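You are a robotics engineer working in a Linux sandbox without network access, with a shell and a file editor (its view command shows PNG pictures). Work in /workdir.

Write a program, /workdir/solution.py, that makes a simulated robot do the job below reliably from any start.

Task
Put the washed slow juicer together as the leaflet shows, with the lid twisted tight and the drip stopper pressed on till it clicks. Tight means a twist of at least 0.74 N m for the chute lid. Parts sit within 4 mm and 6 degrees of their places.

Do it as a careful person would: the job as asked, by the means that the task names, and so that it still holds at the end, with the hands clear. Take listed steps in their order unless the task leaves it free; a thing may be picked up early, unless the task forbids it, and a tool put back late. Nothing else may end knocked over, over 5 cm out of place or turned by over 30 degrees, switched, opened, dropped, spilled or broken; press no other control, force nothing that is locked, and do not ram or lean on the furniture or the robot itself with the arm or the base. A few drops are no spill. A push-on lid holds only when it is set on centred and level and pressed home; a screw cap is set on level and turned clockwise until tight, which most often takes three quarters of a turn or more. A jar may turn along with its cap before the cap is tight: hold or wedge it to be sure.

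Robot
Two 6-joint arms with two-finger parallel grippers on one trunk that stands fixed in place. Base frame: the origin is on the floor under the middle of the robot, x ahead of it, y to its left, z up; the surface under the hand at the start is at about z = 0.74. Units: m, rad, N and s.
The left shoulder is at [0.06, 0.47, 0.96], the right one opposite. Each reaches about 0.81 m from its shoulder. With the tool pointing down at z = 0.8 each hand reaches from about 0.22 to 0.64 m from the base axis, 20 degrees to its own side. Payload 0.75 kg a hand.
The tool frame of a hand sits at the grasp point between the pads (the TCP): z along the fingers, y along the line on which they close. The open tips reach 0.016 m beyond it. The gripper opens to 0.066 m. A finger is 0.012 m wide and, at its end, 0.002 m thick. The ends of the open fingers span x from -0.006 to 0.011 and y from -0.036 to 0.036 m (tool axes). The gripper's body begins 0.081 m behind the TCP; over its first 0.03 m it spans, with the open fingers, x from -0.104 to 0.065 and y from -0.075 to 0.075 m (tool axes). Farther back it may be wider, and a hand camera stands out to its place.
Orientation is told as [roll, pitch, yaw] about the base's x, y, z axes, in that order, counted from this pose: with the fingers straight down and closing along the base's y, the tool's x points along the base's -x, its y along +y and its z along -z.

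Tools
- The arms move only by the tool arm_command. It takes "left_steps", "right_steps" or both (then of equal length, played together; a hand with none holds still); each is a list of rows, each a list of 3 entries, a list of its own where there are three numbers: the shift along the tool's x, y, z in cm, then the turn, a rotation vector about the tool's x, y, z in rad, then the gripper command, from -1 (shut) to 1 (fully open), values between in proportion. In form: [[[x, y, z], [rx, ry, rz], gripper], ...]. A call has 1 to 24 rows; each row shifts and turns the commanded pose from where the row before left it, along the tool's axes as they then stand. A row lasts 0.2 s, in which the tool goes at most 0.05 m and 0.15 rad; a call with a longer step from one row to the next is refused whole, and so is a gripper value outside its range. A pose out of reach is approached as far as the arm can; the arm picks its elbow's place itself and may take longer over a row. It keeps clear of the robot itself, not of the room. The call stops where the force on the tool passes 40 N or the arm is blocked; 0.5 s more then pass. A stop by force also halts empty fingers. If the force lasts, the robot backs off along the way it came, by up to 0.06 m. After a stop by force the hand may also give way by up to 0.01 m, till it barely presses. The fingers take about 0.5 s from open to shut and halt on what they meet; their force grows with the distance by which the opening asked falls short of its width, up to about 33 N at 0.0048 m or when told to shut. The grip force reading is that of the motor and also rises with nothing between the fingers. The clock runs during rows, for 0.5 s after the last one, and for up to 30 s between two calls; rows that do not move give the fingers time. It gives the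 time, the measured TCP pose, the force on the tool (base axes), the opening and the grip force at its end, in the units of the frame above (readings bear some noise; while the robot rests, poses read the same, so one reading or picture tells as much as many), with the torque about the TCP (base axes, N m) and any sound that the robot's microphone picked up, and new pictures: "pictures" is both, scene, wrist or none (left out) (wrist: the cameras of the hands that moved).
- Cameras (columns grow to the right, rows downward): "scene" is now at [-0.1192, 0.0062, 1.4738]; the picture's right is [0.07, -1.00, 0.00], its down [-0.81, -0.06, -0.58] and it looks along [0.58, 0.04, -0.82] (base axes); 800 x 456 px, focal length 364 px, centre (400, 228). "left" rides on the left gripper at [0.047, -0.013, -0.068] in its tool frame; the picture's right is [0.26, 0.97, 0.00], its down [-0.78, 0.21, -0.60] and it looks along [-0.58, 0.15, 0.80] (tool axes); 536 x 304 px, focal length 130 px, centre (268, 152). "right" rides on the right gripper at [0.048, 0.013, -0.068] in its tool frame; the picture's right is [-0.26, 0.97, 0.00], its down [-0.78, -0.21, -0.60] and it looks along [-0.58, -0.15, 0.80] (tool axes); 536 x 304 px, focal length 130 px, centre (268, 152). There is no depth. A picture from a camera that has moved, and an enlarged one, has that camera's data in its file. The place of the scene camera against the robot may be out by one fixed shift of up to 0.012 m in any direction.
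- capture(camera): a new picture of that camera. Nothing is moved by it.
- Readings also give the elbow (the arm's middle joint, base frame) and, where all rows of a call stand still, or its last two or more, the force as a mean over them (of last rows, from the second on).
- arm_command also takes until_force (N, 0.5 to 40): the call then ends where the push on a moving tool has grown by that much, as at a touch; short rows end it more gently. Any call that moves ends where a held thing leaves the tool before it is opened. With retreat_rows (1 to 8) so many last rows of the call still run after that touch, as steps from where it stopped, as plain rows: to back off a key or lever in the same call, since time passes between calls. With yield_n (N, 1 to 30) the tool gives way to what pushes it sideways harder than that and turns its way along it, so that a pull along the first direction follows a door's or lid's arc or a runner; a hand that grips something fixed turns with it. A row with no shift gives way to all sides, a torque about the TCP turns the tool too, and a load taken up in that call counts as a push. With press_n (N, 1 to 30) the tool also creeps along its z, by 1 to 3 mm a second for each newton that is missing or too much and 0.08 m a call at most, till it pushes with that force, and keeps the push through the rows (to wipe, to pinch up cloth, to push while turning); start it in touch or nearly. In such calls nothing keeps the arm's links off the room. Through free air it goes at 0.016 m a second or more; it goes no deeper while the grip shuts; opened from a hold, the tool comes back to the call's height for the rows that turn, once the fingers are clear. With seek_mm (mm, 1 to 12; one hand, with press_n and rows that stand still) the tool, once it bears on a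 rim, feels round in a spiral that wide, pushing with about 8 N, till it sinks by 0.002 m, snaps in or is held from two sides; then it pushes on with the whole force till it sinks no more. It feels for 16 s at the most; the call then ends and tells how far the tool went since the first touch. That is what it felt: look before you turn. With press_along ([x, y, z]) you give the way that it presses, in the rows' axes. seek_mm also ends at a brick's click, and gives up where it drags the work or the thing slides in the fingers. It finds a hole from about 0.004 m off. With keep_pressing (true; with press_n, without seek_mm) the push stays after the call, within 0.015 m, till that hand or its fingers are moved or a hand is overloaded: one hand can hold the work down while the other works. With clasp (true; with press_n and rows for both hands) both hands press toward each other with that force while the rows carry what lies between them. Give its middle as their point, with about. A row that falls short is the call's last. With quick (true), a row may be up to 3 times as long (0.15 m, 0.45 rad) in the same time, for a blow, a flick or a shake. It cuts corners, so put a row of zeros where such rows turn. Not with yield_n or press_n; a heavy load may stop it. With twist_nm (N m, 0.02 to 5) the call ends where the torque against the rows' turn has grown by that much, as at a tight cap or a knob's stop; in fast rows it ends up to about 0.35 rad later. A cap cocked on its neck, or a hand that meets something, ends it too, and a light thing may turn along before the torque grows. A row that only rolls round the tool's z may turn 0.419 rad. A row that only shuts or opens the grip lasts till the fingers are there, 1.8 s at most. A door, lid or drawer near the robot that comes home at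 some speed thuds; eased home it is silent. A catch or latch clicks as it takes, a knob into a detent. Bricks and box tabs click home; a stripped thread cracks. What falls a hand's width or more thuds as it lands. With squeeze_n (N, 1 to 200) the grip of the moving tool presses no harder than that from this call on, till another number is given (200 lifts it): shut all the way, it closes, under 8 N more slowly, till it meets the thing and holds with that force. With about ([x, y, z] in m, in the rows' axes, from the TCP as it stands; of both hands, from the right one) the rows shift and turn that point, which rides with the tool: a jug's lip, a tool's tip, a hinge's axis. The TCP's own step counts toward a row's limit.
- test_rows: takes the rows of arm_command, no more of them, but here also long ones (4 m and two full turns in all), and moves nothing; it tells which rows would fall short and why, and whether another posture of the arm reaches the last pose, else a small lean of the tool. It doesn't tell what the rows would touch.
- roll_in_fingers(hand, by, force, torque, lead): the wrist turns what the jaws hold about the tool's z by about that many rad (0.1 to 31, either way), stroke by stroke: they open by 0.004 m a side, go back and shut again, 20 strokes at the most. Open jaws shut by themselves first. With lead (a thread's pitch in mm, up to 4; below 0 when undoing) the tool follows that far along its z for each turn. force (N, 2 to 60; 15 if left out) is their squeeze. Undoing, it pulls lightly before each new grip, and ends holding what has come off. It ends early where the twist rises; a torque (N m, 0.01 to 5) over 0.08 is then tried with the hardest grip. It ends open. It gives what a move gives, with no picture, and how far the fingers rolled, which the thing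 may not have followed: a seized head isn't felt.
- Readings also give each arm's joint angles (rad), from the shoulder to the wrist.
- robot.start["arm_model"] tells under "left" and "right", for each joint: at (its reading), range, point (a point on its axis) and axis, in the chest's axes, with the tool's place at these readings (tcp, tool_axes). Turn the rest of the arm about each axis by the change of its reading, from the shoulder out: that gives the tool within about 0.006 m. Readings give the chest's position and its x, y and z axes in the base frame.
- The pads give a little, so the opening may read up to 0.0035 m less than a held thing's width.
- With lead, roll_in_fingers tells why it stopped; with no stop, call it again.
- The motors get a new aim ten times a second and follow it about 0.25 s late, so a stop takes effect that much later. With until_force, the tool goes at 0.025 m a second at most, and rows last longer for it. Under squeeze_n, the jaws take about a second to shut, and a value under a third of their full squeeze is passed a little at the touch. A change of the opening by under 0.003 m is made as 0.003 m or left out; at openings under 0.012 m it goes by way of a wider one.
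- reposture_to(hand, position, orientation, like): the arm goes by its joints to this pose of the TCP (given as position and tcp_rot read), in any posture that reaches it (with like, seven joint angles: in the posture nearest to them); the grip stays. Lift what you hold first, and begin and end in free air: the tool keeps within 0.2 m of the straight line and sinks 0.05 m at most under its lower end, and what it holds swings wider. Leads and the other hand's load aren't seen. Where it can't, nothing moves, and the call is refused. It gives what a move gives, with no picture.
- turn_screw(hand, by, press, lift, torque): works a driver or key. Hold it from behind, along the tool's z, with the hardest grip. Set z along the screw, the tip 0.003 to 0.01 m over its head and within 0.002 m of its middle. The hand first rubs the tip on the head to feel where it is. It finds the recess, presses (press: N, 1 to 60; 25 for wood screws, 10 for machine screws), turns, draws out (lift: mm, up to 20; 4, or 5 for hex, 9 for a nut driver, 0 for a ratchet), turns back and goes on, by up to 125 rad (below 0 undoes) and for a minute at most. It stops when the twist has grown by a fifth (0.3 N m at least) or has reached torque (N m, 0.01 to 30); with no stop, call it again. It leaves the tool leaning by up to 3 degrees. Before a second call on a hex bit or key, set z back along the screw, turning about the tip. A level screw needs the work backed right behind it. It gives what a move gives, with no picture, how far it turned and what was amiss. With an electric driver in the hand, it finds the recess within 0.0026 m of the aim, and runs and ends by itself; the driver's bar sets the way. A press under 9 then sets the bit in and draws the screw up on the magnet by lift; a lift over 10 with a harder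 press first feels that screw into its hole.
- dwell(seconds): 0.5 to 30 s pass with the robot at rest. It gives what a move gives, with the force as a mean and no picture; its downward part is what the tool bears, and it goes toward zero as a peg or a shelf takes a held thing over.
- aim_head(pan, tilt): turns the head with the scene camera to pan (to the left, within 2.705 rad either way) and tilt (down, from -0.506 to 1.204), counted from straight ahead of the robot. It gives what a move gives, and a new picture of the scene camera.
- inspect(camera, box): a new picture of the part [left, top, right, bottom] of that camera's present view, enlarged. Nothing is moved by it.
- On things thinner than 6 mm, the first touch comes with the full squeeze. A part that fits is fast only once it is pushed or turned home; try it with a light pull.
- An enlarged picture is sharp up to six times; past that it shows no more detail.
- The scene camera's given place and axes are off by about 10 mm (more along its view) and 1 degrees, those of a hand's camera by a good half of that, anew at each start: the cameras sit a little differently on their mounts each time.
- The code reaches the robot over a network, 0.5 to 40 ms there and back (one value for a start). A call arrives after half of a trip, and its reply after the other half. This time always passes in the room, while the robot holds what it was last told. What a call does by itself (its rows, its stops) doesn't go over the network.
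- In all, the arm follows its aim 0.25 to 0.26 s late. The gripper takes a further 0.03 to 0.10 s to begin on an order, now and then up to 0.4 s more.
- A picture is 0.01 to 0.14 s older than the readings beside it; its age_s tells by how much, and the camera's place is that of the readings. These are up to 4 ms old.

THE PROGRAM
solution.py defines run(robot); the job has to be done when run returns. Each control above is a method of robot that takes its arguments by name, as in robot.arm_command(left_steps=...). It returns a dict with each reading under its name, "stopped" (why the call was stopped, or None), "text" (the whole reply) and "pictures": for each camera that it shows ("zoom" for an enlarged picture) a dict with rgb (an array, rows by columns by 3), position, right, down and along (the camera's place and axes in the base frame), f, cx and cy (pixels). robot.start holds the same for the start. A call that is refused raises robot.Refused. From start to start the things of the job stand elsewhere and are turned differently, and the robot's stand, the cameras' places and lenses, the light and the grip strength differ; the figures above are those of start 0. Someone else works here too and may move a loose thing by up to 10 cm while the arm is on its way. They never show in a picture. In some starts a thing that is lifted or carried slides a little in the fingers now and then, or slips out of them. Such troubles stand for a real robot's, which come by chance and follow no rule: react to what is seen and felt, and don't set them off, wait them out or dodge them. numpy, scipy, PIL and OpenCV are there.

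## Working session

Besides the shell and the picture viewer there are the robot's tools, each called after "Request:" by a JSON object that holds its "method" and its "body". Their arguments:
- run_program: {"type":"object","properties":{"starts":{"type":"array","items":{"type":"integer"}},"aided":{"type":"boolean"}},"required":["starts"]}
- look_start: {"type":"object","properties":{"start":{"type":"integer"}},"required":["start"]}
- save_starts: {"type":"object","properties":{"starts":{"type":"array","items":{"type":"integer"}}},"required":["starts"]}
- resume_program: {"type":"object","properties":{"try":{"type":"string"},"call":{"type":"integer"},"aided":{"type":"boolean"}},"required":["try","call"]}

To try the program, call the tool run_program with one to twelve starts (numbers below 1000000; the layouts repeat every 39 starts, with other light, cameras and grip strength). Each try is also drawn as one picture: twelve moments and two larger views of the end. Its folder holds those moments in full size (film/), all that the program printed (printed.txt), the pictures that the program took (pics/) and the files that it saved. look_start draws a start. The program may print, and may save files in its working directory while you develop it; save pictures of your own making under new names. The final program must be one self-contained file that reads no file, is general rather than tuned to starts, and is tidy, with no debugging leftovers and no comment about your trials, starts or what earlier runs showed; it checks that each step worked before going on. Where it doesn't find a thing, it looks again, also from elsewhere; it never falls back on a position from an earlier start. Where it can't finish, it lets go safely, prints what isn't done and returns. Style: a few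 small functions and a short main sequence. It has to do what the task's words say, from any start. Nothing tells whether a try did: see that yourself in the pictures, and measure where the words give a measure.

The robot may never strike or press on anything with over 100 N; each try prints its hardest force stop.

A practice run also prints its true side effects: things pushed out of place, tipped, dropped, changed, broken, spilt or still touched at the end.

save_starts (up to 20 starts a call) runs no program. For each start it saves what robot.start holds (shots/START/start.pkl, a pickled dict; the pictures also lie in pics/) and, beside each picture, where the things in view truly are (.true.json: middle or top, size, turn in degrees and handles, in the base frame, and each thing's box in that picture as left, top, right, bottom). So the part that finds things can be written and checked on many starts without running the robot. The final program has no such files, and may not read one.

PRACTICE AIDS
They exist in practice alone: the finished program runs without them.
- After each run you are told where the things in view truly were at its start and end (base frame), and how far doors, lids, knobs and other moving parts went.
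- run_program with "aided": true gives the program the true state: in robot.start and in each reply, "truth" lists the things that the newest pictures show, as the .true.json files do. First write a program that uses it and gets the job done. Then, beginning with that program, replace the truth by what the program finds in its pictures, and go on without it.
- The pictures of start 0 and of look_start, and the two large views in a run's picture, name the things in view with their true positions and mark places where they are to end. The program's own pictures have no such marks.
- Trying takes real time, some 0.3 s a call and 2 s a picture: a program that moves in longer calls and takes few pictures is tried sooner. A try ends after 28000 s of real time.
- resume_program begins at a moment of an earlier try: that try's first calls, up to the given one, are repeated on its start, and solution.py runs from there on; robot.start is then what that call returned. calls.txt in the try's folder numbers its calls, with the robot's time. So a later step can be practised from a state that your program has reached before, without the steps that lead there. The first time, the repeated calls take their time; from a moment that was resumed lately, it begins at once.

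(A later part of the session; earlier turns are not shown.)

View /workdir/view/m.png

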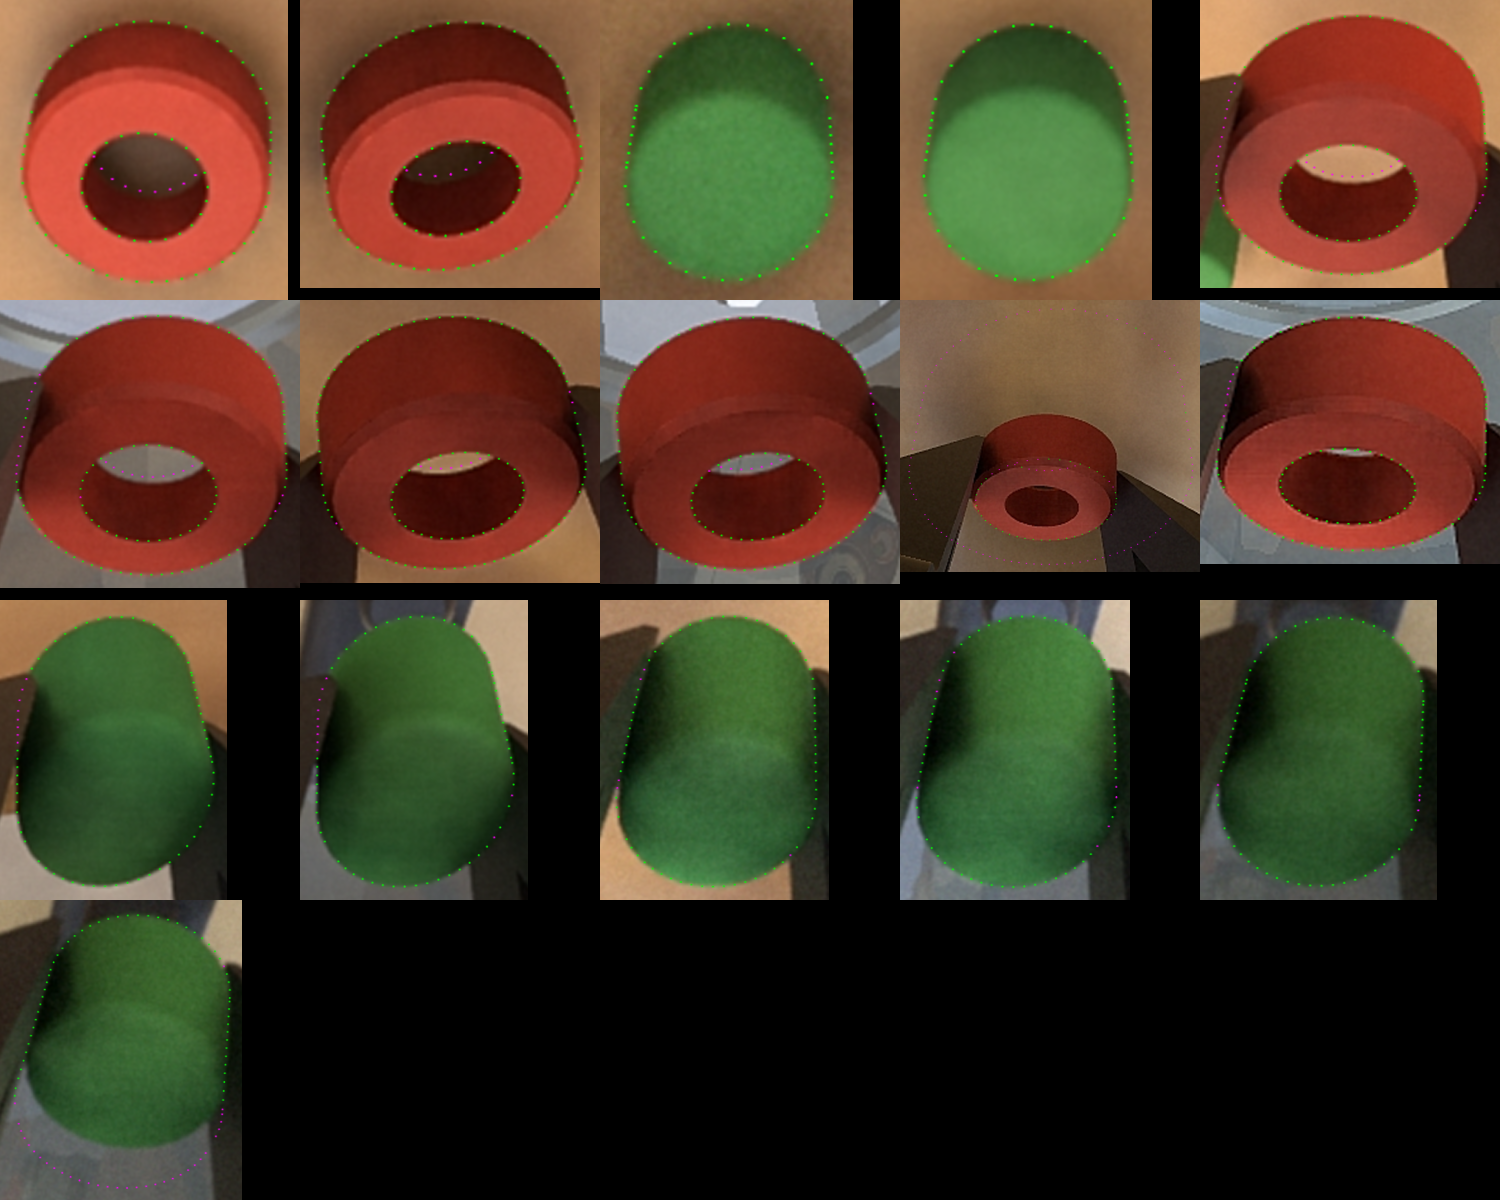

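```bash
cd /workdir && wc -l src/*.py dev/*.py && cat src/_head.py src/a_geom.py src/b_shape.py
```

```text
    19 src/_head.py
    96 src/a_geom.py
   145 src/b_shape.py
   163 src/c_vision.py
    61 src/d_parts.py
   174 src/e_arm.py
   214 src/f_plan.py
   105 src/g_eyes.py
   164 src/h_work.py
    19 dev/an1.py
    32 dev/an2.py
    30 dev/an3.py
    25 dev/an4.py
     7 dev/build.py
    71 dev/cal.py
    61 dev/cal2.py
    35 dev/cal3.py
    36 dev/cal4.py
    51 dev/cal5.py
    24 dev/calf.py
    36 dev/exp1.py
    47 dev/exp2.py
    22 dev/exp3.py
    30 dev/fake.py
    78 dev/hooks.py
    19 dev/lib.py
    35 dev/main_aided.py
    22 dev/main_fric.py
    25 dev/models0.py
    16 dev/mont.py
    17 dev/plantest.py
     7 dev/rect.py
    22 dev/sealgeo.py
    11 dev/show.py
    19 dev/stiff.py
     8 dev/stiff2.py
    72 dev/util.py
  2018 total
"""Put the slow juicer together in the order of its leaflet.

Every part is known by its shape. Shapes are fitted to the edges in the pictures of the head camera and of
the hand cameras, which tells where the parts are, where the hands truly are, and how a part sits in the
fingers. Grasps are leant outward, since the juicer stands beyond the reach of a hand that points down.
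"""
import collections
import functools
import itertools
import math

import cv2
import numpy as np
from scipy.linalg import block_diag
from scipy.spatial import ConvexHull, cKDTree
from scipy.spatial.transform import Rotation

cv2.setNumThreads(1)
RANDOM = np.random.default_rng(0)
# ---------------------------------------------------------------- geometry

MM = 1e-3
DEG = np.pi / 180
X, Y, Z = range(3)
UP = np.array([0.0, 0.0, 1.0])
TABLE = 0.74


def turn(vector):
    return cv2.Rodrigues(np.asarray(vector, float))[0]


def turn_vector(R):
    return Rotation.from_matrix(R).as_rotvec()


def spin(axis, angle):
    """Poses turned about x, y or z by one angle or by many."""
    T = np.tile(np.eye(4), np.shape(angle) + (1, 1))
    i, j = (axis + 1) % 3, (axis + 2) % 3
    T[..., i, i] = T[..., j, j] = np.cos(angle)
    T[..., j, i], T[..., i, j] = np.sin(angle), -np.sin(angle)
    return T


def pose(p=(0, 0, 0), R=np.eye(3)):
    T = np.eye(4)
    T[:3, :3], T[:3, 3] = R, p
    return T


def inv(T):
    return pose(-T[:3, :3].T @ T[:3, 3], T[:3, :3].T)


def apply(T, points):
    return np.asarray(points) @ T[:3, :3].T + T[:3, 3]


def twist(d):
    return pose(d[:3], turn(d[3:]))


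def untwist(T):
    return np.r_[T[:3, 3], turn_vector(T[:3, :3])]


def shifted(T, by):
    return pose(by) @ T


def unit(v):
    return v / (np.linalg.norm(v, axis=-1, keepdims=True) + 1e-12)


def wrap(a):
    return (a + np.pi) % (2 * np.pi) - np.pi


def yaw_of(T):
    return math.atan2(T[1, 0] - T[0, 1], T[0, 0] + T[1, 1])


def lean_of(T):
    return math.acos(np.clip(T[2, 2], -1, 1))


def between(A, B, share):
    return pose(A[:3, 3] + share * (B - A)[:3, 3], A[:3, :3] @ turn(share * untwist(inv(A) @ B)[3:]))


def spread(mm, degrees):
    """The covariance of a pose, from its spreads along and about the three axes."""
    return np.diag(np.r_[np.ones(3) * mm * MM, np.ones(3) * degrees * DEG] ** 2 + 1e-14)


class Frame:
    """A pose relative to a parent frame; it may carry a shape."""

    def __init__(self, local=np.eye(4), parent=None, shape=(), name=""):
        self.local, self.parent, self.shape, self.name = local.copy(), parent, shape, name

    @property
    def T(self):
        return self.parent.T @ self.local if self.parent else self.local

    @property
    def p(self):
        return self.T[:3, 3]

    def chain(self):
        return [self] + (self.parent.chain() if self.parent else [])

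    def attach(self, parent):
        self.local, self.parent = (inv(parent.T) @ self.T if parent else self.T), parent
# ---------------------------------------------------------------- shapes

class Lathe:
    """A turned surface. Profile in mm as r, z; a third entry marks a corner that shows only in outline."""

    def __init__(self, profile, at=(0, 0), shown=True, clear=False):
        self.rz = np.array([v[:2] for v in profile], float) * MM
        self.sharp = [len(v) == 2 for v in profile]
        self.at, self.shown, self.clear = np.r_[at, 0] * MM, shown, clear

    @functools.cache
    def surface(self, spacing):
        stops = [np.linspace(a, b, 1 + int(np.linalg.norm(b - a) / spacing), endpoint=False)
                 for a, b in zip(self.rz, self.rz[1:])]
        return np.concatenate([ring(r, z, spacing) for r, z in np.concatenate(stops + [self.rz[-1:]])]) + self.at

    def edges(self, eye, spacing):
        """Points and tangents of the rims and of the outlines as seen from eye."""
        eye = eye - self.at
        points, tangents = [], []
        if not self.shown:
            return points, tangents
        slopes = np.diff(self.rz, axis=0)
        for k, (r, z) in enumerate(self.rz):
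            rim = ring(r, z, spacing)
            if r and not self.sharp[k]:
                outward = (rim[:, :2] @ eye[:2]) / r - r
                facing = [dz * outward > dr * (eye[2] - z) for dr, dz in slopes[max(k - 1, 0):k + 1]]
                rim = rim[facing[0] != facing[-1]]
            if r:
                points.append(rim), tangents.append(unit(np.cross(UP, rim)))
        for (r0, z0), (r1, z1) in zip(self.rz, self.rz[1:]):
            if abs(z1 - z0) < 2 * spacing:
                continue
            cosine = (r0 + (r1 - r0) * (eye[2] - z0) / (z1 - z0)) / (math.hypot(*eye[:2]) + 1e-9)
            if abs(cosine) < 1:
                for a in math.atan2(eye[1], eye[0]) + np.array([1, -1]) * math.acos(cosine):
                    p, t = line_points(*apply(spin(Z, a), [(r0, 0, z0), (r1, 0, z1)]), spacing)
                    points.append(p), tangents.append(t)
        return [p + self.at for p in points], tangents

    def hides(self, eye, points):
        """Which points lie behind this surface."""
        if self.clear:
            return np.zeros(len(points), bool)
        x = (points - self.at)[:, None]
        d = unit(eye - points)[:, None]
        (r0, z0), (dr, dz) = self.rz[:-1].T, np.diff(self.rz, axis=0).T
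        k0, k1 = r0 * dz + dr * (x[..., 2] - z0), dr * d[..., 2]
        a = dz ** 2 * (d[..., :2] ** 2).sum(-1) - k1 ** 2
        b = dz ** 2 * (d * x)[..., :2].sum(-1) - k0 * k1
        square = b * b - a * (dz ** 2 * (x[..., :2] ** 2).sum(-1) - k0 ** 2)
        hidden = np.zeros(len(points), bool)
        for sign in (1, -1):
            t = (-b + sign * np.sqrt(np.maximum(square, 0))) / (a + 1e-30)
            hit = x + t[..., None] * d
            r, z = np.hypot(hit[..., 0], hit[..., 1]) - r0, hit[..., 2] - z0
            s = (r * dr + z * dz) / (dr * dr + dz * dz)
            on = np.hypot(r - s * dr, z - s * dz) < 0.02 * MM
            hidden |= (on & (s >= 0) & (s <= 1) & (t > 0.8 * MM)).any(1)
        return hidden


class Block:
    """A convex body: its corners in mm, grown all round by a radius. Only its outline counts as an edge."""

    def __init__(self, corners, radius=0, shown=True, clear=False):
        self.corners, self.radius = np.array(corners, float) * MM, radius * MM
        self.shown, self.clear = shown, clear
        hull = ConvexHull(self.corners)
        self.planes, self.faces = hull.equations, self.corners[hull.simplices]
        self.sides = np.unique(self.planes.round(6), axis=0)
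        self.middle = (self.corners.min(0) + self.corners.max(0)) / 2
        self.size = np.linalg.norm(self.corners - self.middle, axis=1).max()
        self.seams = np.array([(a, b, *np.delete(hull.simplices[a], k))
                               for a, row in enumerate(hull.neighbors) for k, b in enumerate(row) if a < b])

    @functools.cache
    def surface(self, spacing):
        points = []
        for (a, b, c), plane in zip(self.faces, self.planes):
            n = 1 + int(max(np.linalg.norm([b - a, c - b, a - c], axis=1)) / spacing)
            i, j = np.tril_indices(n + 1)
            points.append(a + np.outer(i / n, b - a) + np.outer(j / n, c - b) + self.radius * plane[:3])
        points = np.concatenate(points)
        return points[np.unique(np.rint(points / spacing), axis=0, return_index=True)[1]]

    def distance(self, points):
        return (self.sides[:, :3] @ points.T + self.sides[:, 3:]).max(0) - self.radius

    def edges(self, eye, spacing):
        facing = self.planes @ np.r_[eye, 1] > 0
        points, tangents = [], []
        for a, b, i, j in self.seams if self.shown else ():
            if facing[a] != facing[b] and np.linalg.norm(self.corners[i] - self.corners[j]) > spacing:
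                p, t = line_points(self.corners[i], self.corners[j], spacing)
                out = unit(np.cross(t[0], p[0] - eye))
                points.append(p + out * self.radius * np.sign(out @ (p[0] - self.corners.mean(0))))
                tangents.append(t)
        return points, tangents

    def hides(self, eye, points):
        if self.clear:
            return np.zeros(len(points), bool)
        out = points @ self.planes[:, :3].T + self.planes[:, 3] + 0.3 * MM - 0.7 * self.radius
        rate = (eye - points) @ self.planes[:, :3].T + 1e-12
        t = -out / rate
        return np.where(rate < 0, t, 0).max(1).clip(0) < np.where(rate > 0, t, 1).min(1).clip(None, 1)


class Squashed:
    """A piece stretched along x, y and z by these factors."""

    def __init__(self, piece, factors):
        self.piece, self.factors, self.surface = piece, np.array(factors), piece.surface

    def edges(self, eye, spacing):
        points, tangents = self.piece.edges(eye / self.factors, spacing)
        return [p * self.factors for p in points], [unit(t * self.factors) for t in tangents]

    def hides(self, eye, points):
        return self.piece.hides(eye / self.factors, points / self.factors)


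def ring(r, z, spacing):
    a = np.linspace(0, 2 * np.pi, max(12, int(2 * np.pi * r / spacing)), endpoint=False)
    return np.c_[r * np.cos(a), r * np.sin(a), np.full(len(a), z)]


def line_points(a, b, spacing):
    n = max(2, int(np.linalg.norm(b - a) / spacing))
    return a + np.outer((np.arange(n) + 0.5) / n, b - a), np.tile(unit(b - a), (n, 1))


def box(x, y, z):
    return [(a, b, c) for a in x for b in y for c in z]


def spoke(angle, corners):
    """Corners given along x, turned to point at this many degrees."""
    return apply(spin(Z, angle * DEG), corners)


def mirrored(corners):
    return [(s * x, y, z) for x, y, z in corners for s in (1, -1)]
```

```bash
cd /workdir && cat src/c_vision.py src/d_parts.py
```

```text
# ---------------------------------------------------------------- fitting shapes to pictures

BINS = 12  # edge directions told apart
TRUST = 0.5  # weight of one edge point, since neighbours err together


class View:
    """A picture, the frame of its camera, and for each pixel and direction the nearest edge."""

    def __init__(self, picture, camera, blockers=(), columns=(0, None)):
        self.rgb, self.f = picture["rgb"][:, slice(*columns)].copy(), picture["f"]
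        self.centre = np.array([picture["cx"] - columns[0], picture["cy"]]) - 0.5
        self.size = np.array(self.rgb.shape[1::-1])
        self.camera, self.blockers = camera, list(blockers)
        self.find_edges()

    def find_edges(self):
        image = cv2.GaussianBlur(self.rgb.astype(np.float32), (0, 0), 0.9)
        gx, gy = (cv2.Scharr(image, -1, k, 1 - k, scale=1 / 32) for k in (1, 0))
        xx, yy, xy = (gx * gx).sum(2), (gy * gy).sum(2), (gx * gy).sum(2)
        strength = np.sqrt(np.hypot(xx - yy, 2 * xy) / 3)
        angle = np.arctan2(2 * xy, xx - yy) / 2
        v, u = np.indices(strength.shape, np.float32)
        c, s = np.cos(angle), np.sin(angle)
        ahead, behind = (cv2.remap(strength, u + k * c, v + k * s, cv2.INTER_LINEAR) for k in (1, -1))
        aside = np.minimum(*(cv2.remap(strength, u + k * c, v + k * s, cv2.INTER_LINEAR) for k in (3, -3)))
        gain = 11 / np.sqrt(image.mean(2) + 12)
        crisp = gain * (strength - aside) / max(1.0, 1.8 * np.percentile((gain * strength)[::3, ::3], 40))
        edge = (strength >= ahead) & (strength > behind) & (crisp > 1)
        edge[:2], edge[-2:], edge[:, :2], edge[:, -2:] = False, False, False, False
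        offset = (ahead - behind) / (2 * (2 * strength - ahead - behind) + 1e-6)
        self.nearest, self.first = np.zeros((BINS,) + edge.shape, np.uint16), np.zeros(BINS, int)
        found, count = [np.array([[-1e4, -1e4, 0]], np.float32)], 0
        for k in range(BINS):
            mine = edge & (np.abs(wrap(2 * (angle - k * np.pi / BINS))) < 2 * 16 * DEG)
            if mine.any():
                self.nearest[k], self.first[k] = cv2.distanceTransformWithLabels(
                    (~mine).astype(np.uint8), cv2.DIST_L2, 5, labelType=cv2.DIST_LABEL_PIXEL)[1], count
                found.append(np.c_[u[mine] + offset[mine] * c[mine], v[mine] + offset[mine] * s[mine],
                                   np.clip(crisp[mine] / 2.5, 0, 1)])
                count += mine.sum()
        self.found = np.concatenate(found).astype(np.float32)

    def project(self, points):
        x = apply(inv(self.camera.T), points)
        return self.f * x[..., :2] / np.maximum(x[..., 2:], 1e-3) + self.centre

    def inside(self, uv, margin=3):
        return ((uv > margin) & (uv < self.size - 1 - margin)).all(-1)

    def misses(self, uv, normal):
        """For model points: the way to the nearest like edge along the normal, its distance and strength."""
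        k = np.rint(np.arctan2(normal[..., 1], normal[..., 0]) * BINS / np.pi).astype(int) % BINS
        pixel = np.clip(np.rint(uv), 0, self.size - 1).astype(int)
        hit = self.found[self.first[k] + self.nearest[k, pixel[..., 1], pixel[..., 0]]]
        du, dv = hit[..., 0] - uv[..., 0], hit[..., 1] - uv[..., 1]
        across = du * normal[..., 0] + dv * normal[..., 1]
        along = np.maximum(np.abs(dv * normal[..., 0] - du * normal[..., 1]) - 1.5, 0)
        return across, np.hypot(across, along), hit[..., 2]

    def outline(self, body, others=(), step=5.0):
        """The visible edge points of a body in the world, with their tangents."""
        T, eye = body.T, self.camera.p
        spacing = step * max(np.linalg.norm(eye - T[:3, 3]), 0.08) / self.f
        pieces = [piece.edges(apply(inv(T), eye), spacing) for piece in body.shape]
        points, tangents = (np.concatenate([np.zeros((0, 3))] + [p for piece in pieces for p in piece[k]])
                            for k in (0, 1))
        points, tangents = apply(T, points), tangents @ T[:3, :3].T
        keep = self.inside(self.project(points)) & ((points - eye) @ self.camera.T[:3, 2] > 0.02)
        points, tangents = points[keep], tangents[keep]
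        for other in dict.fromkeys([body, *others, *self.blockers]):
            back = inv(other.T)
            for piece in other.shape:
                keep = ~piece.hides(apply(back, eye), apply(back, points))
                points, tangents = points[keep], tangents[keep]
        return points, tangents

    def normals(self, points, tangents):
        t = unit(self.project(points + 1e-4 * tangents) - self.project(points))
        return np.stack([t[..., 1], -t[..., 0]], -1)


class Contour:
    """The edge points of some bodies in one view, and how they move with the free frames."""

    def __init__(self, view, bodies, free):
        uv, normal, motion, self.owner = [], [], [], []
        camera = view.camera.T
        for body in bodies:
            points, tangents = view.outline(body, bodies)
            x = apply(inv(camera), points)
            lens = np.zeros((len(x), 2, 3))
            lens[:, 0, 0] = lens[:, 1, 1] = 1
            lens[:, :, 2] = -x[:, :2] / x[:, 2:]
            lens = lens @ camera[:3, :3].T * (view.f / x[:, 2])[:, None, None]
            columns = []
            for frame in free:
                sign = (frame in body.chain()) - (frame in view.camera.chain())
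                axes = sign * frame.T[:3, :3]
                swing = np.cross(axes.T[None], (points - frame.p)[:, None]).transpose(0, 2, 1)
                columns += [lens @ axes, lens @ swing]
            uv.append(view.project(points)), normal.append(view.normals(points, tangents))
            motion.append(np.concatenate(columns, 2))
            self.owner += [body] * len(points)
        self.view, self.uv, self.normal, self.motion = view, *map(np.concatenate, (uv, normal, motion))

    def misses(self, changes, every=1):
        motion = self.motion[::every]
        moved = (changes @ motion.reshape(-1, motion.shape[2]).T).reshape(len(changes), -1, 2)
        return self.view.misses(self.uv[::every] + moved, self.normal[::every])


def agreement(distance, strength, scale):
    return strength / (1 + (distance / scale) ** 2) ** 2


def descend(contours, changes, prior, offset, scales):
    """Robust Gauss-Newton steps from many starting points at once. Returns the best end and its information."""
    rows = np.concatenate([np.einsum("ni,nik->nk", c.normal, c.motion) for c in contours])
    for scale in scales:
        across, distance, strength = (np.concatenate(v, 1) for v in zip(*(c.misses(changes) for c in contours)))
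        weight = agreement(distance, strength, scale)
        weighted = rows.T[None] * (TRUST * weight / scale ** 2)[:, None]
        information = weighted @ rows + prior
        pull = (weighted @ across[..., None])[..., 0] - (changes + offset) @ prior
        changes = changes + np.linalg.solve(information, pull[..., None])[..., 0]
    score = weight.sum(1) - 1.5 * (((changes + offset) @ prior) * (changes + offset)).sum(1)
    return changes[score.argmax()], information[score.argmax()]


def fit(sights, free, search=True):
    """Move the free frames (frame: covariance along its axes) until the bodies match the pictures.
    sights lists (view, bodies). Returns the share of each body's edges that was found, and the covariance left."""
    covariance = block_diag(*free.values())
    prior = np.linalg.inv(covariance)
    before = {frame: frame.local for frame in free}
    for scales in ([8, 6, 4, 4, 3, 2, 2, 1.5], [3, 2, 2, 1.5, 1.5], [1.5, 1.2, 1.2])[0 if search else 1:]:
        contours = [c for c in (Contour(view, bodies, free) for view, bodies in sights if bodies) if len(c.uv)]
        count = sum(len(c.uv) for c in contours)
        if count < 12:
            return collections.defaultdict(float), covariance
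        offset = np.concatenate([untwist(inv(before[frame]) @ frame.local) for frame in free])
        changes = np.zeros((1, len(prior)))
        if scales[0] > 3:
            tries = RANDOM.normal(size=(3000, len(prior))) @ np.linalg.cholesky(covariance).T
            tries *= RANDOM.uniform(0.3, 1.4, (len(tries), 1))
            score = np.concatenate([sum(agreement(*c.misses(some, 1 + count // 250)[1:], 8).sum(1) for c in contours)
                                    for some in np.split(tries, 10)])
            changes = np.r_[changes, tries[np.argsort(-score)[:30]]]
        best, information = descend(contours, changes, prior, offset, scales)
        for frame, change in zip(free, best.reshape(-1, 6)):
            frame.local = frame.local @ twist(change)
    found = collections.defaultdict(list)
    for c in contours:
        for body, near in zip(c.owner, c.misses(best[None])[1][0] < 1.3):
            found[body].append(near)
    shares = {body: sum(near) / max(len(near), 20) for body, near in found.items()}
    return collections.defaultdict(float, shares), np.linalg.inv(information)


def camera_pose(picture):
    u, _, v = np.linalg.svd(np.c_[picture["right"], picture["down"], picture["along"]])
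    return pose(picture["position"], u @ v)
# ---------------------------------------------------------------- the juicer and the robot, in mm

JUICE, PULP = np.array([-70, -87.2]), np.array([70, -87.2])  # seats of the cups on the base
PEG = spoke(-129, (95, 0, 0))[:2]  # takes the stopper, on the drum's juice spout

SHAPES = {
    "base": [
        Lathe([(72, 12, 0), (72.2, 50, 0), (63.6, 121.5), (63.1, 127.3), (56.9, 127.3), (54.7, 120.3),
               (6.5, 120.3), (6.5, 155, 0), (4.1, 158), (0, 158)]),
        Block(mirrored([(x, y, z) for z in (2.5, 9.7) for x, y in
                        ((93, -123), (104, -119), (107.3, -107), (107.3, -49.6), (70.5, 54.5), (40, 77))]), 2.5),
        Block(mirrored([(x, y, z) for y in (64.2, 77.3) for x, z in ((6.8, 30), (6.8, 172), (2.9, 182))])),
        *(Lathe([(34, 12.2), (34, 18.2), (31.4, 18.2), (32.5, 12.2)], at) for at in (JUICE, PULP))],
    "drum": [
        Lathe([(8.4, 0, 0), (54.1, 0), (60.1, 78.3), (56.7, 78.3), (50.6, 4.2), (8.4, 4.2)], clear=True),
        Block(spoke(-129, box((56, 109), (-8.7, 8.7), (10.2, 18.5))), 2.5),
        Block(spoke(-51, box((56, 109), (-12.3, 12.3), (10.2, 20))), 2.5),
        Lathe([(5.6, 21), (5.6, 31, 0), (4.7, 32.7), (0, 32.7)], PEG),
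        Block(box((-12, 12), (58, 76), (12, 58)), shown=False, clear=True)],
    "pot": [Lathe([(0, 0), (29, 0), (29, 83.6), (26, 83.6), (26, 4, 0), (0, 4)])],
    "beaker": [Lathe([(0, 0), (29, 0), (29, 84.5), (26, 84.5), (26, 3.8), (0, 3.8)], clear=True)],
    "sieve": [Lathe([(0, 0), (21, 0), (23.4, 3, 0), (23.4, 14, 0), (28.9, 14), (28.9, 26), (25.9, 26), (25.9, 17),
                     (20.9, 17), (20.8, 3.7), (0, 3.7)])],
    "seal": [Lathe([(7.6, 1.5), (9.5, 0, 0), (15, 0), (15, 8.8), (14.1, 10), (7.6, 10), (7.6, 1.5, 0)])],
    "stopper": [Lathe([(0, 0), (11, 0), (10.9, 16), (9.5, 18, 0), (0, 18)])],
    "cage": [Lathe([(50, 54), (54, 54), (54, 66), (50, 66), (50, 54, 0)]),
             Lathe([(45.3, 0), (49, 0), (49, 6), (45.3, 6), (45.3, 0, 0)]),
             Lathe([(47.2, 6, 0), (52, 54, 0)], clear=True, shown=False)],
    "basket": [Lathe([(19.8, 0), (43, 0), (44.2, 9.3), (47.9, 55.6), (48.8, 67.4), (45.4, 67.4), (44.6, 55.6),
                      (41, 9.3), (40.3, 3.5), (19.8, 3.5), (19.8, 0, 0)])],
    "auger": [Lathe([(0, 52), (29.7, 52), (8.9, 52), (8.9, 73.8), (6.9, 76), (0, 76)]),
              Lathe([(0, 0), (30, 0), (36, 10), (28, 49), (0, 49)], clear=True, shown=False)],
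    "lid": [Lathe([(22.2, 12, 0), (61.5, 12, 0), (61.5, 0, 0), (64.8, 0), (64.8, 14.8), (25.4, 16), (25.5, 75),
                   (22.2, 75), (22.2, 12, 0)])],
    "hopper": [Lathe([(17.1, 0), (20, 0, 0), (21, 14, 0), (28, 14, 0), (52, 34), (52, 46), (48.8, 46), (48.8, 35.5),
                      (28, 16, 0), (17.1, 15), (17.1, 0, 0)])],
    "pusher": [Lathe([(0, 0), (14.8, 0), (14.8, 50, 0), (24, 50), (24, 54), (12.9, 54), (14.9, 87.8), (12, 92),
                      (0, 92)])],
}

FINGER_TIP = [(x, y, 16) for x in (-1, 8.9) for y in (0, 1.7)] + [(x, y, -30) for x in (-17.5, 18) for y in (4.5, 22)]
FINGER_ROOT = [(x, y, z) for x, z, ys in ((-17, -29, (5, 21)), (17.5, -29, (5, 21)), (32, -45, (7, 29)),
                                          (33, -56, (7, 32)), (27, -82, (7, 34)), (-27, -82, (7, 34)),
                                          (-28, -60, (7, 32))) for y in ys]


def finger_shape(side):
    return [Block(np.array(FINGER_TIP) * [1, side, 1]), Block(np.array(FINGER_ROOT) * [1, side, 1], shown=False)]


def hand_shape(side):
    """Rail, wrist and the housing on the back of the hand, then the small camera."""
    return [Block(box(*spans), shown=False) for spans in (
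        ((-32, 32), (-75, 75), (-110, -81)), ((-27, 27), (-27, 27), (-220, -110)),
        ((-110, -27), (-23, 23), (-145, -95)), ((38, 65), (-27 * side, -2 * side), (-88, -64)))]


LINK_SHAPES = ([Block(box((-35, 35), (-35, 35), (0, 10)) + box((-35, 100), (-45, 45), (260, 340)), shown=False)],
               [Block(box((-40, 40), (-40, 40), (-30, 320)), shown=False)])
TRUNK = [Block(box((-100, 170), (-600, 600), (740, 830)), shown=False),
         *(Lathe([(115, 830), (115, 860), (80, 870), (80, 1010), (0, 1010)], (60, y), shown=False) for y in (470, -470))]
```

```bash
cd /workdir && cat src/e_arm.py
```

```text
# ---------------------------------------------------------------- the arms

ELBOW, FOREARM, HAND = np.array([0.05955, 0, 0.3]), 0.3, 0.1998
REACH = 0.597  # of the wrist from the shoulder
LOWEST = np.array([-2.9, -1.7, 0.1, -2.95, 0.25, -2.95])  # joint angles that plans keep within
HIGHEST = np.array([2.9, 1.17, 2.75, 2.95, 2.1, 2.95])
SLACK = np.array([5.2, 11, 7.5, 1.5, 1.5, 3.5]) * 1e-3  # how far friction holds each joint behind its aim
MISREAD = np.r_[np.array([1, 0.8, 1.2, 1.6, 2.2, 2.2]) * DEG, 0.01, 0.01, 0.004]  # joints, then the shoulder's place
WANDER = np.array([0.15, 0.25, 0.3, 0.5, 0.5, 0.5]) * DEG  # the share of it that changes with the posture
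DOWN = np.diag([-1.0, 1, -1, 1])
OPEN = 66 * MM


class Trouble(Exception):
    """A step did not go as planned."""


class Stopped(Trouble):
    """The robot ended a move early."""


class Arm:
    """One arm. Its joints read a little wrong; by how much is learnt from what the cameras see."""

    def __init__(self, robot, name, side):
        self.robot, self.name, self.side = robot, name, side
        self.shoulder = np.array([0.06, 0.47 * side, 0.96])
        self.error = np.zeros(15)
        self.doubt = np.diag(np.r_[WANDER, MISREAD] ** 2)
        self.upper, self.fore = (Frame(shape=shape) for shape in LINK_SHAPES)
        self.hand = Frame(shape=hand_shape(side))
        self.fingers = [Frame(parent=self.hand, shape=finger_shape(s)) for s in (1, -1)]
        self.bodies = [self.upper, self.fore, self.hand, *self.fingers]
        self.lead, self.opening, self.q, self.held = np.zeros(6), OPEN, None, None
        self.read(robot.start)
        self.camera = Frame(inv(self.reading) @ camera_pose(robot.start["pictures"][name]), self.hand)

    def links(self, q, error=None):
        """Poses of upper arm, forearm and tool at these joint readings."""
        error = self.error if error is None else error
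        q = np.moveaxis(q + error[:6] + error[6:12], -1, 0)
        upper = pose(self.shoulder + error[12:]) @ spin(Z, q[0]) @ spin(Y, q[1])
        fore = upper @ pose(ELBOW) @ spin(Y, q[2])
        return upper, fore, fore @ pose(FOREARM * UP) @ spin(Z, q[3]) @ spin(Y, q[4]) @ spin(Z, q[5]) @ pose(HAND * UP)

    def wrist(self, T):
        return T[..., :3, 3] - HAND * T[..., :3, 2] - self.shoulder - self.error[12:]

    def joints(self, T, error=None):
        """Joint readings that put the tool at these poses, or as near as it gets."""
        error = self.error if error is None else error
        x, y, z = np.moveaxis(self.wrist(T) + self.error[12:] - error[12:], -1, 0)
        upper, crook = np.linalg.norm(ELBOW), math.atan2(ELBOW[0], ELBOW[2])
        bend = np.arccos(np.clip((x * x + y * y + z * z - upper ** 2 - FOREARM ** 2) / (2 * upper * FOREARM), -1, 1))
        pitch = np.arctan2(np.hypot(x, y), z) - np.arctan2(FOREARM * np.sin(bend), upper + FOREARM * np.cos(bend))
        M = spin(Y, -pitch - bend) @ spin(Z, -np.arctan2(y, x)) @ T
        q = [np.arctan2(y, x), pitch - crook, bend + crook, np.arctan2(M[..., 1, 2], M[..., 0, 2]),
             np.arccos(np.clip(M[..., 2, 2], -1, 1)), np.arctan2(M[..., 2, 1], -M[..., 2, 0])]
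        return np.stack(q, -1) - error[:6] - error[6:12]

    def strain(self, T):
        """How awkward these tool poses are; infinite where the arm cannot take them."""
        q, spare = self.joints(T), REACH - np.linalg.norm(self.wrist(T), axis=-1)
        margin = np.minimum(q - LOWEST, HIGHEST - q).min(-1)
        cost = 3 * np.maximum(1 - spare / 0.02, 0) ** 2 + 3 * np.maximum(1 - margin / 0.25, 0) ** 2
        return np.where((spare > 0) & (margin > 0), cost + 0.15 * (q[..., [3, 5]] ** 2).sum(-1), np.inf)

    def read(self, reply):
        rotation = Rotation.from_euler("xyz", reply[self.name + "_tcp_rot"]).as_matrix()
        self.reading = pose(reply[self.name + "_position"], rotation) @ DOWN
        self.width, self.reply = reply[self.name + "_grip_width"], reply
        q = self.joints(self.reading, np.zeros(15))
        keep = 1 if self.q is None else math.exp(-np.linalg.norm(q - self.q) / 1.5)
        fade = np.r_[np.full(6, keep), np.ones(9)]
        self.q, self.error = q, self.error * fade
        self.doubt = self.doubt * np.outer(fade, fade) + np.diag(np.r_[(1 - keep ** 2) * WANDER ** 2, np.zeros(9)])
        self.pose_bodies()

    def pose_bodies(self):
        self.upper.local, self.fore.local, self.hand.local = self.links(self.q)
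        for finger, side in zip(self.fingers, (1, -1)):
            finger.local = pose((0, side * self.width / 2, 0))

    def sensitivity(self):
        """How the tool's pose, in its own axes, depends on each of the errors."""
        back = inv(self.links(self.q)[2])
        return np.array([untwist(back @ self.links(self.q, self.error + d)[2]) for d in np.eye(15) * 1e-4]).T * 1e4

    def hand_doubt(self):
        H = self.sensitivity()
        return H @ self.doubt @ H.T + spread(0.4, 0.15)

    def learn(self, doubt_left):
        """The hand's frame has been fitted to pictures: take that into the errors."""
        H, before = self.sensitivity(), self.hand_doubt()
        seen = self.hand.local
        gain = self.doubt @ H.T @ np.linalg.inv(before)
        self.error = self.error + gain @ untwist(inv(self.links(self.q)[2]) @ seen)
        self.doubt = self.doubt - gain @ (before - doubt_left) @ gain.T
        self.error[:6] += wrap(self.joints(seen) - self.q)
        self.pose_bodies()

    def command(self, aims, **options):
        """Send the rows that lead from each aim (joint readings) to the next."""
        grip = float(np.clip(2 * self.opening / OPEN - 1, -1, 1))
        poses, rows = self.links(np.array(aims), np.zeros(15))[2], []
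        for A, B in zip(poses, poses[1:]):
            count = 1 + int((np.linalg.norm(untwist(inv(A) @ B).reshape(2, 3), axis=1) / [0.049, 0.148]).max())
            for k in range(count):
                step = untwist(inv(between(A, B, k / count)) @ between(A, B, (k + 1) / count)).round(7)
                rows.append([(100 * step[:3]).tolist(), step[3:].tolist(), grip])
        for first in range(0, len(rows), 24):
            self.read(self.robot.arm_command(**{self.name + "_steps": rows[first:first + 24]}, **options))
            if self.reply["stopped"]:
                self.lead = np.zeros(6)
                raise Stopped(f"the {self.name} arm was stopped: {self.reply['stopped']}")
        self.lead = aims[-1] - self.q

    def relax(self):
        self.command([self.q + self.lead, self.q])

    def set_opening(self, opening, **options):
        self.opening = opening
        self.command([self.q + self.lead] * 3, **options)

    def follow(self, way, pace=1.0, touching=False, **options):
        """Move through joint readings, each aim leading its joint by what friction holds it back."""
        way = np.concatenate([[self.q], *(np.linspace(a, b, 2 + int(np.abs(b - a).max() / 0.03))[1:]
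                                          for a, b in zip([self.q, *way], way))])
        poses = self.links(way)[2]
        moves = np.array([untwist(inv(A) @ B) for A, B in zip(poses, poses[1:])]).reshape(-1, 2, 3)
        effort = np.c_[np.linalg.norm(moves, axis=2) / [0.042, 0.13], np.abs(np.diff(way, axis=0)) / 0.2].max(1)
        effort = np.r_[0, np.cumsum(effort / pace + 1e-9)]
        calls = math.ceil(effort[-1] / 21)
        count = math.ceil(effort[-1] / calls + min(effort[-1], 2))
        speed = np.minimum(3, np.minimum(np.arange(count, 0, -1), np.arange(count) + 1))
        for call in range(calls):
            marks = (call + np.r_[0, np.cumsum(speed)] / speed.sum()) * effort[-1] / calls
            stops = np.array([np.interp(marks, effort, joint) for joint in way.T]).T
            leads = SLACK * np.clip(np.diff(stops, axis=0) / 2e-4, -1, 1)
            self.command([self.q + self.lead, *(stops[1:] + leads)], **options)
            if not touching:
                expected = np.where(np.abs(leads[-1]) == SLACK, leads[-1], self.lead.clip(-SLACK, SLACK))
                self.lead += (expected - self.lead) * min(0.3 + 0.05 * effort[-1] * pace, 0.8)

    def weights(self):
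        """What counts in a miss of the tool: the foot of a held part, and sideways more than up or down."""
        foot = self.held.local[:3, 3] if self.held else np.zeros(3)
        shift = np.diag([1, 1, 0.6]) @ self.hand.T[:3, :3] @ np.c_[np.eye(3), np.cross(np.eye(3), foot).T]
        return np.r_[shift, 0.04 * np.eye(6)[3:]]

    def miss(self, target):
        return np.linalg.norm(self.weights() @ untwist(inv(self.hand.T) @ target))

    def trim(self, target, within, tries=4, **options):
        """Correct a small miss. The big joints move in jerks, so they are used only where it pays."""
        for _ in range(tries):
            if self.miss(target) < within:
                break
            J, d = self.weights() @ self.sensitivity()[:, :6], self.weights() @ untwist(inv(self.hand.T) @ target)
            choices = []
            for big in itertools.product((0, 1), repeat=3):
                step = np.linalg.lstsq(J * [*big, 1, 1, 1], d, rcond=None)[0]
                choices.append((np.sum((J @ step - d) ** 2) + sum(big) * 0.8 * MM ** 2, step))
            self.follow([self.q + min(choices, key=lambda choice: choice[0])[1]], 0.5, **options)
        return self.miss(target) < within

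    def glide(self, *targets, pace=0.5, **options):
        """Move the tool in straight lines through poses."""
        way = self.joints(np.array([between(A, B, share) for A, B in zip((self.hand.T, *targets), targets)
                                    for share in np.linspace(0, 1, 5)[1:]]))
        if np.abs(np.diff([self.q, *way], axis=0)).max() > 0.6:
            raise Trouble(f"the {self.name} arm has no straight way there")
        self.follow(way, pace, **options)
```

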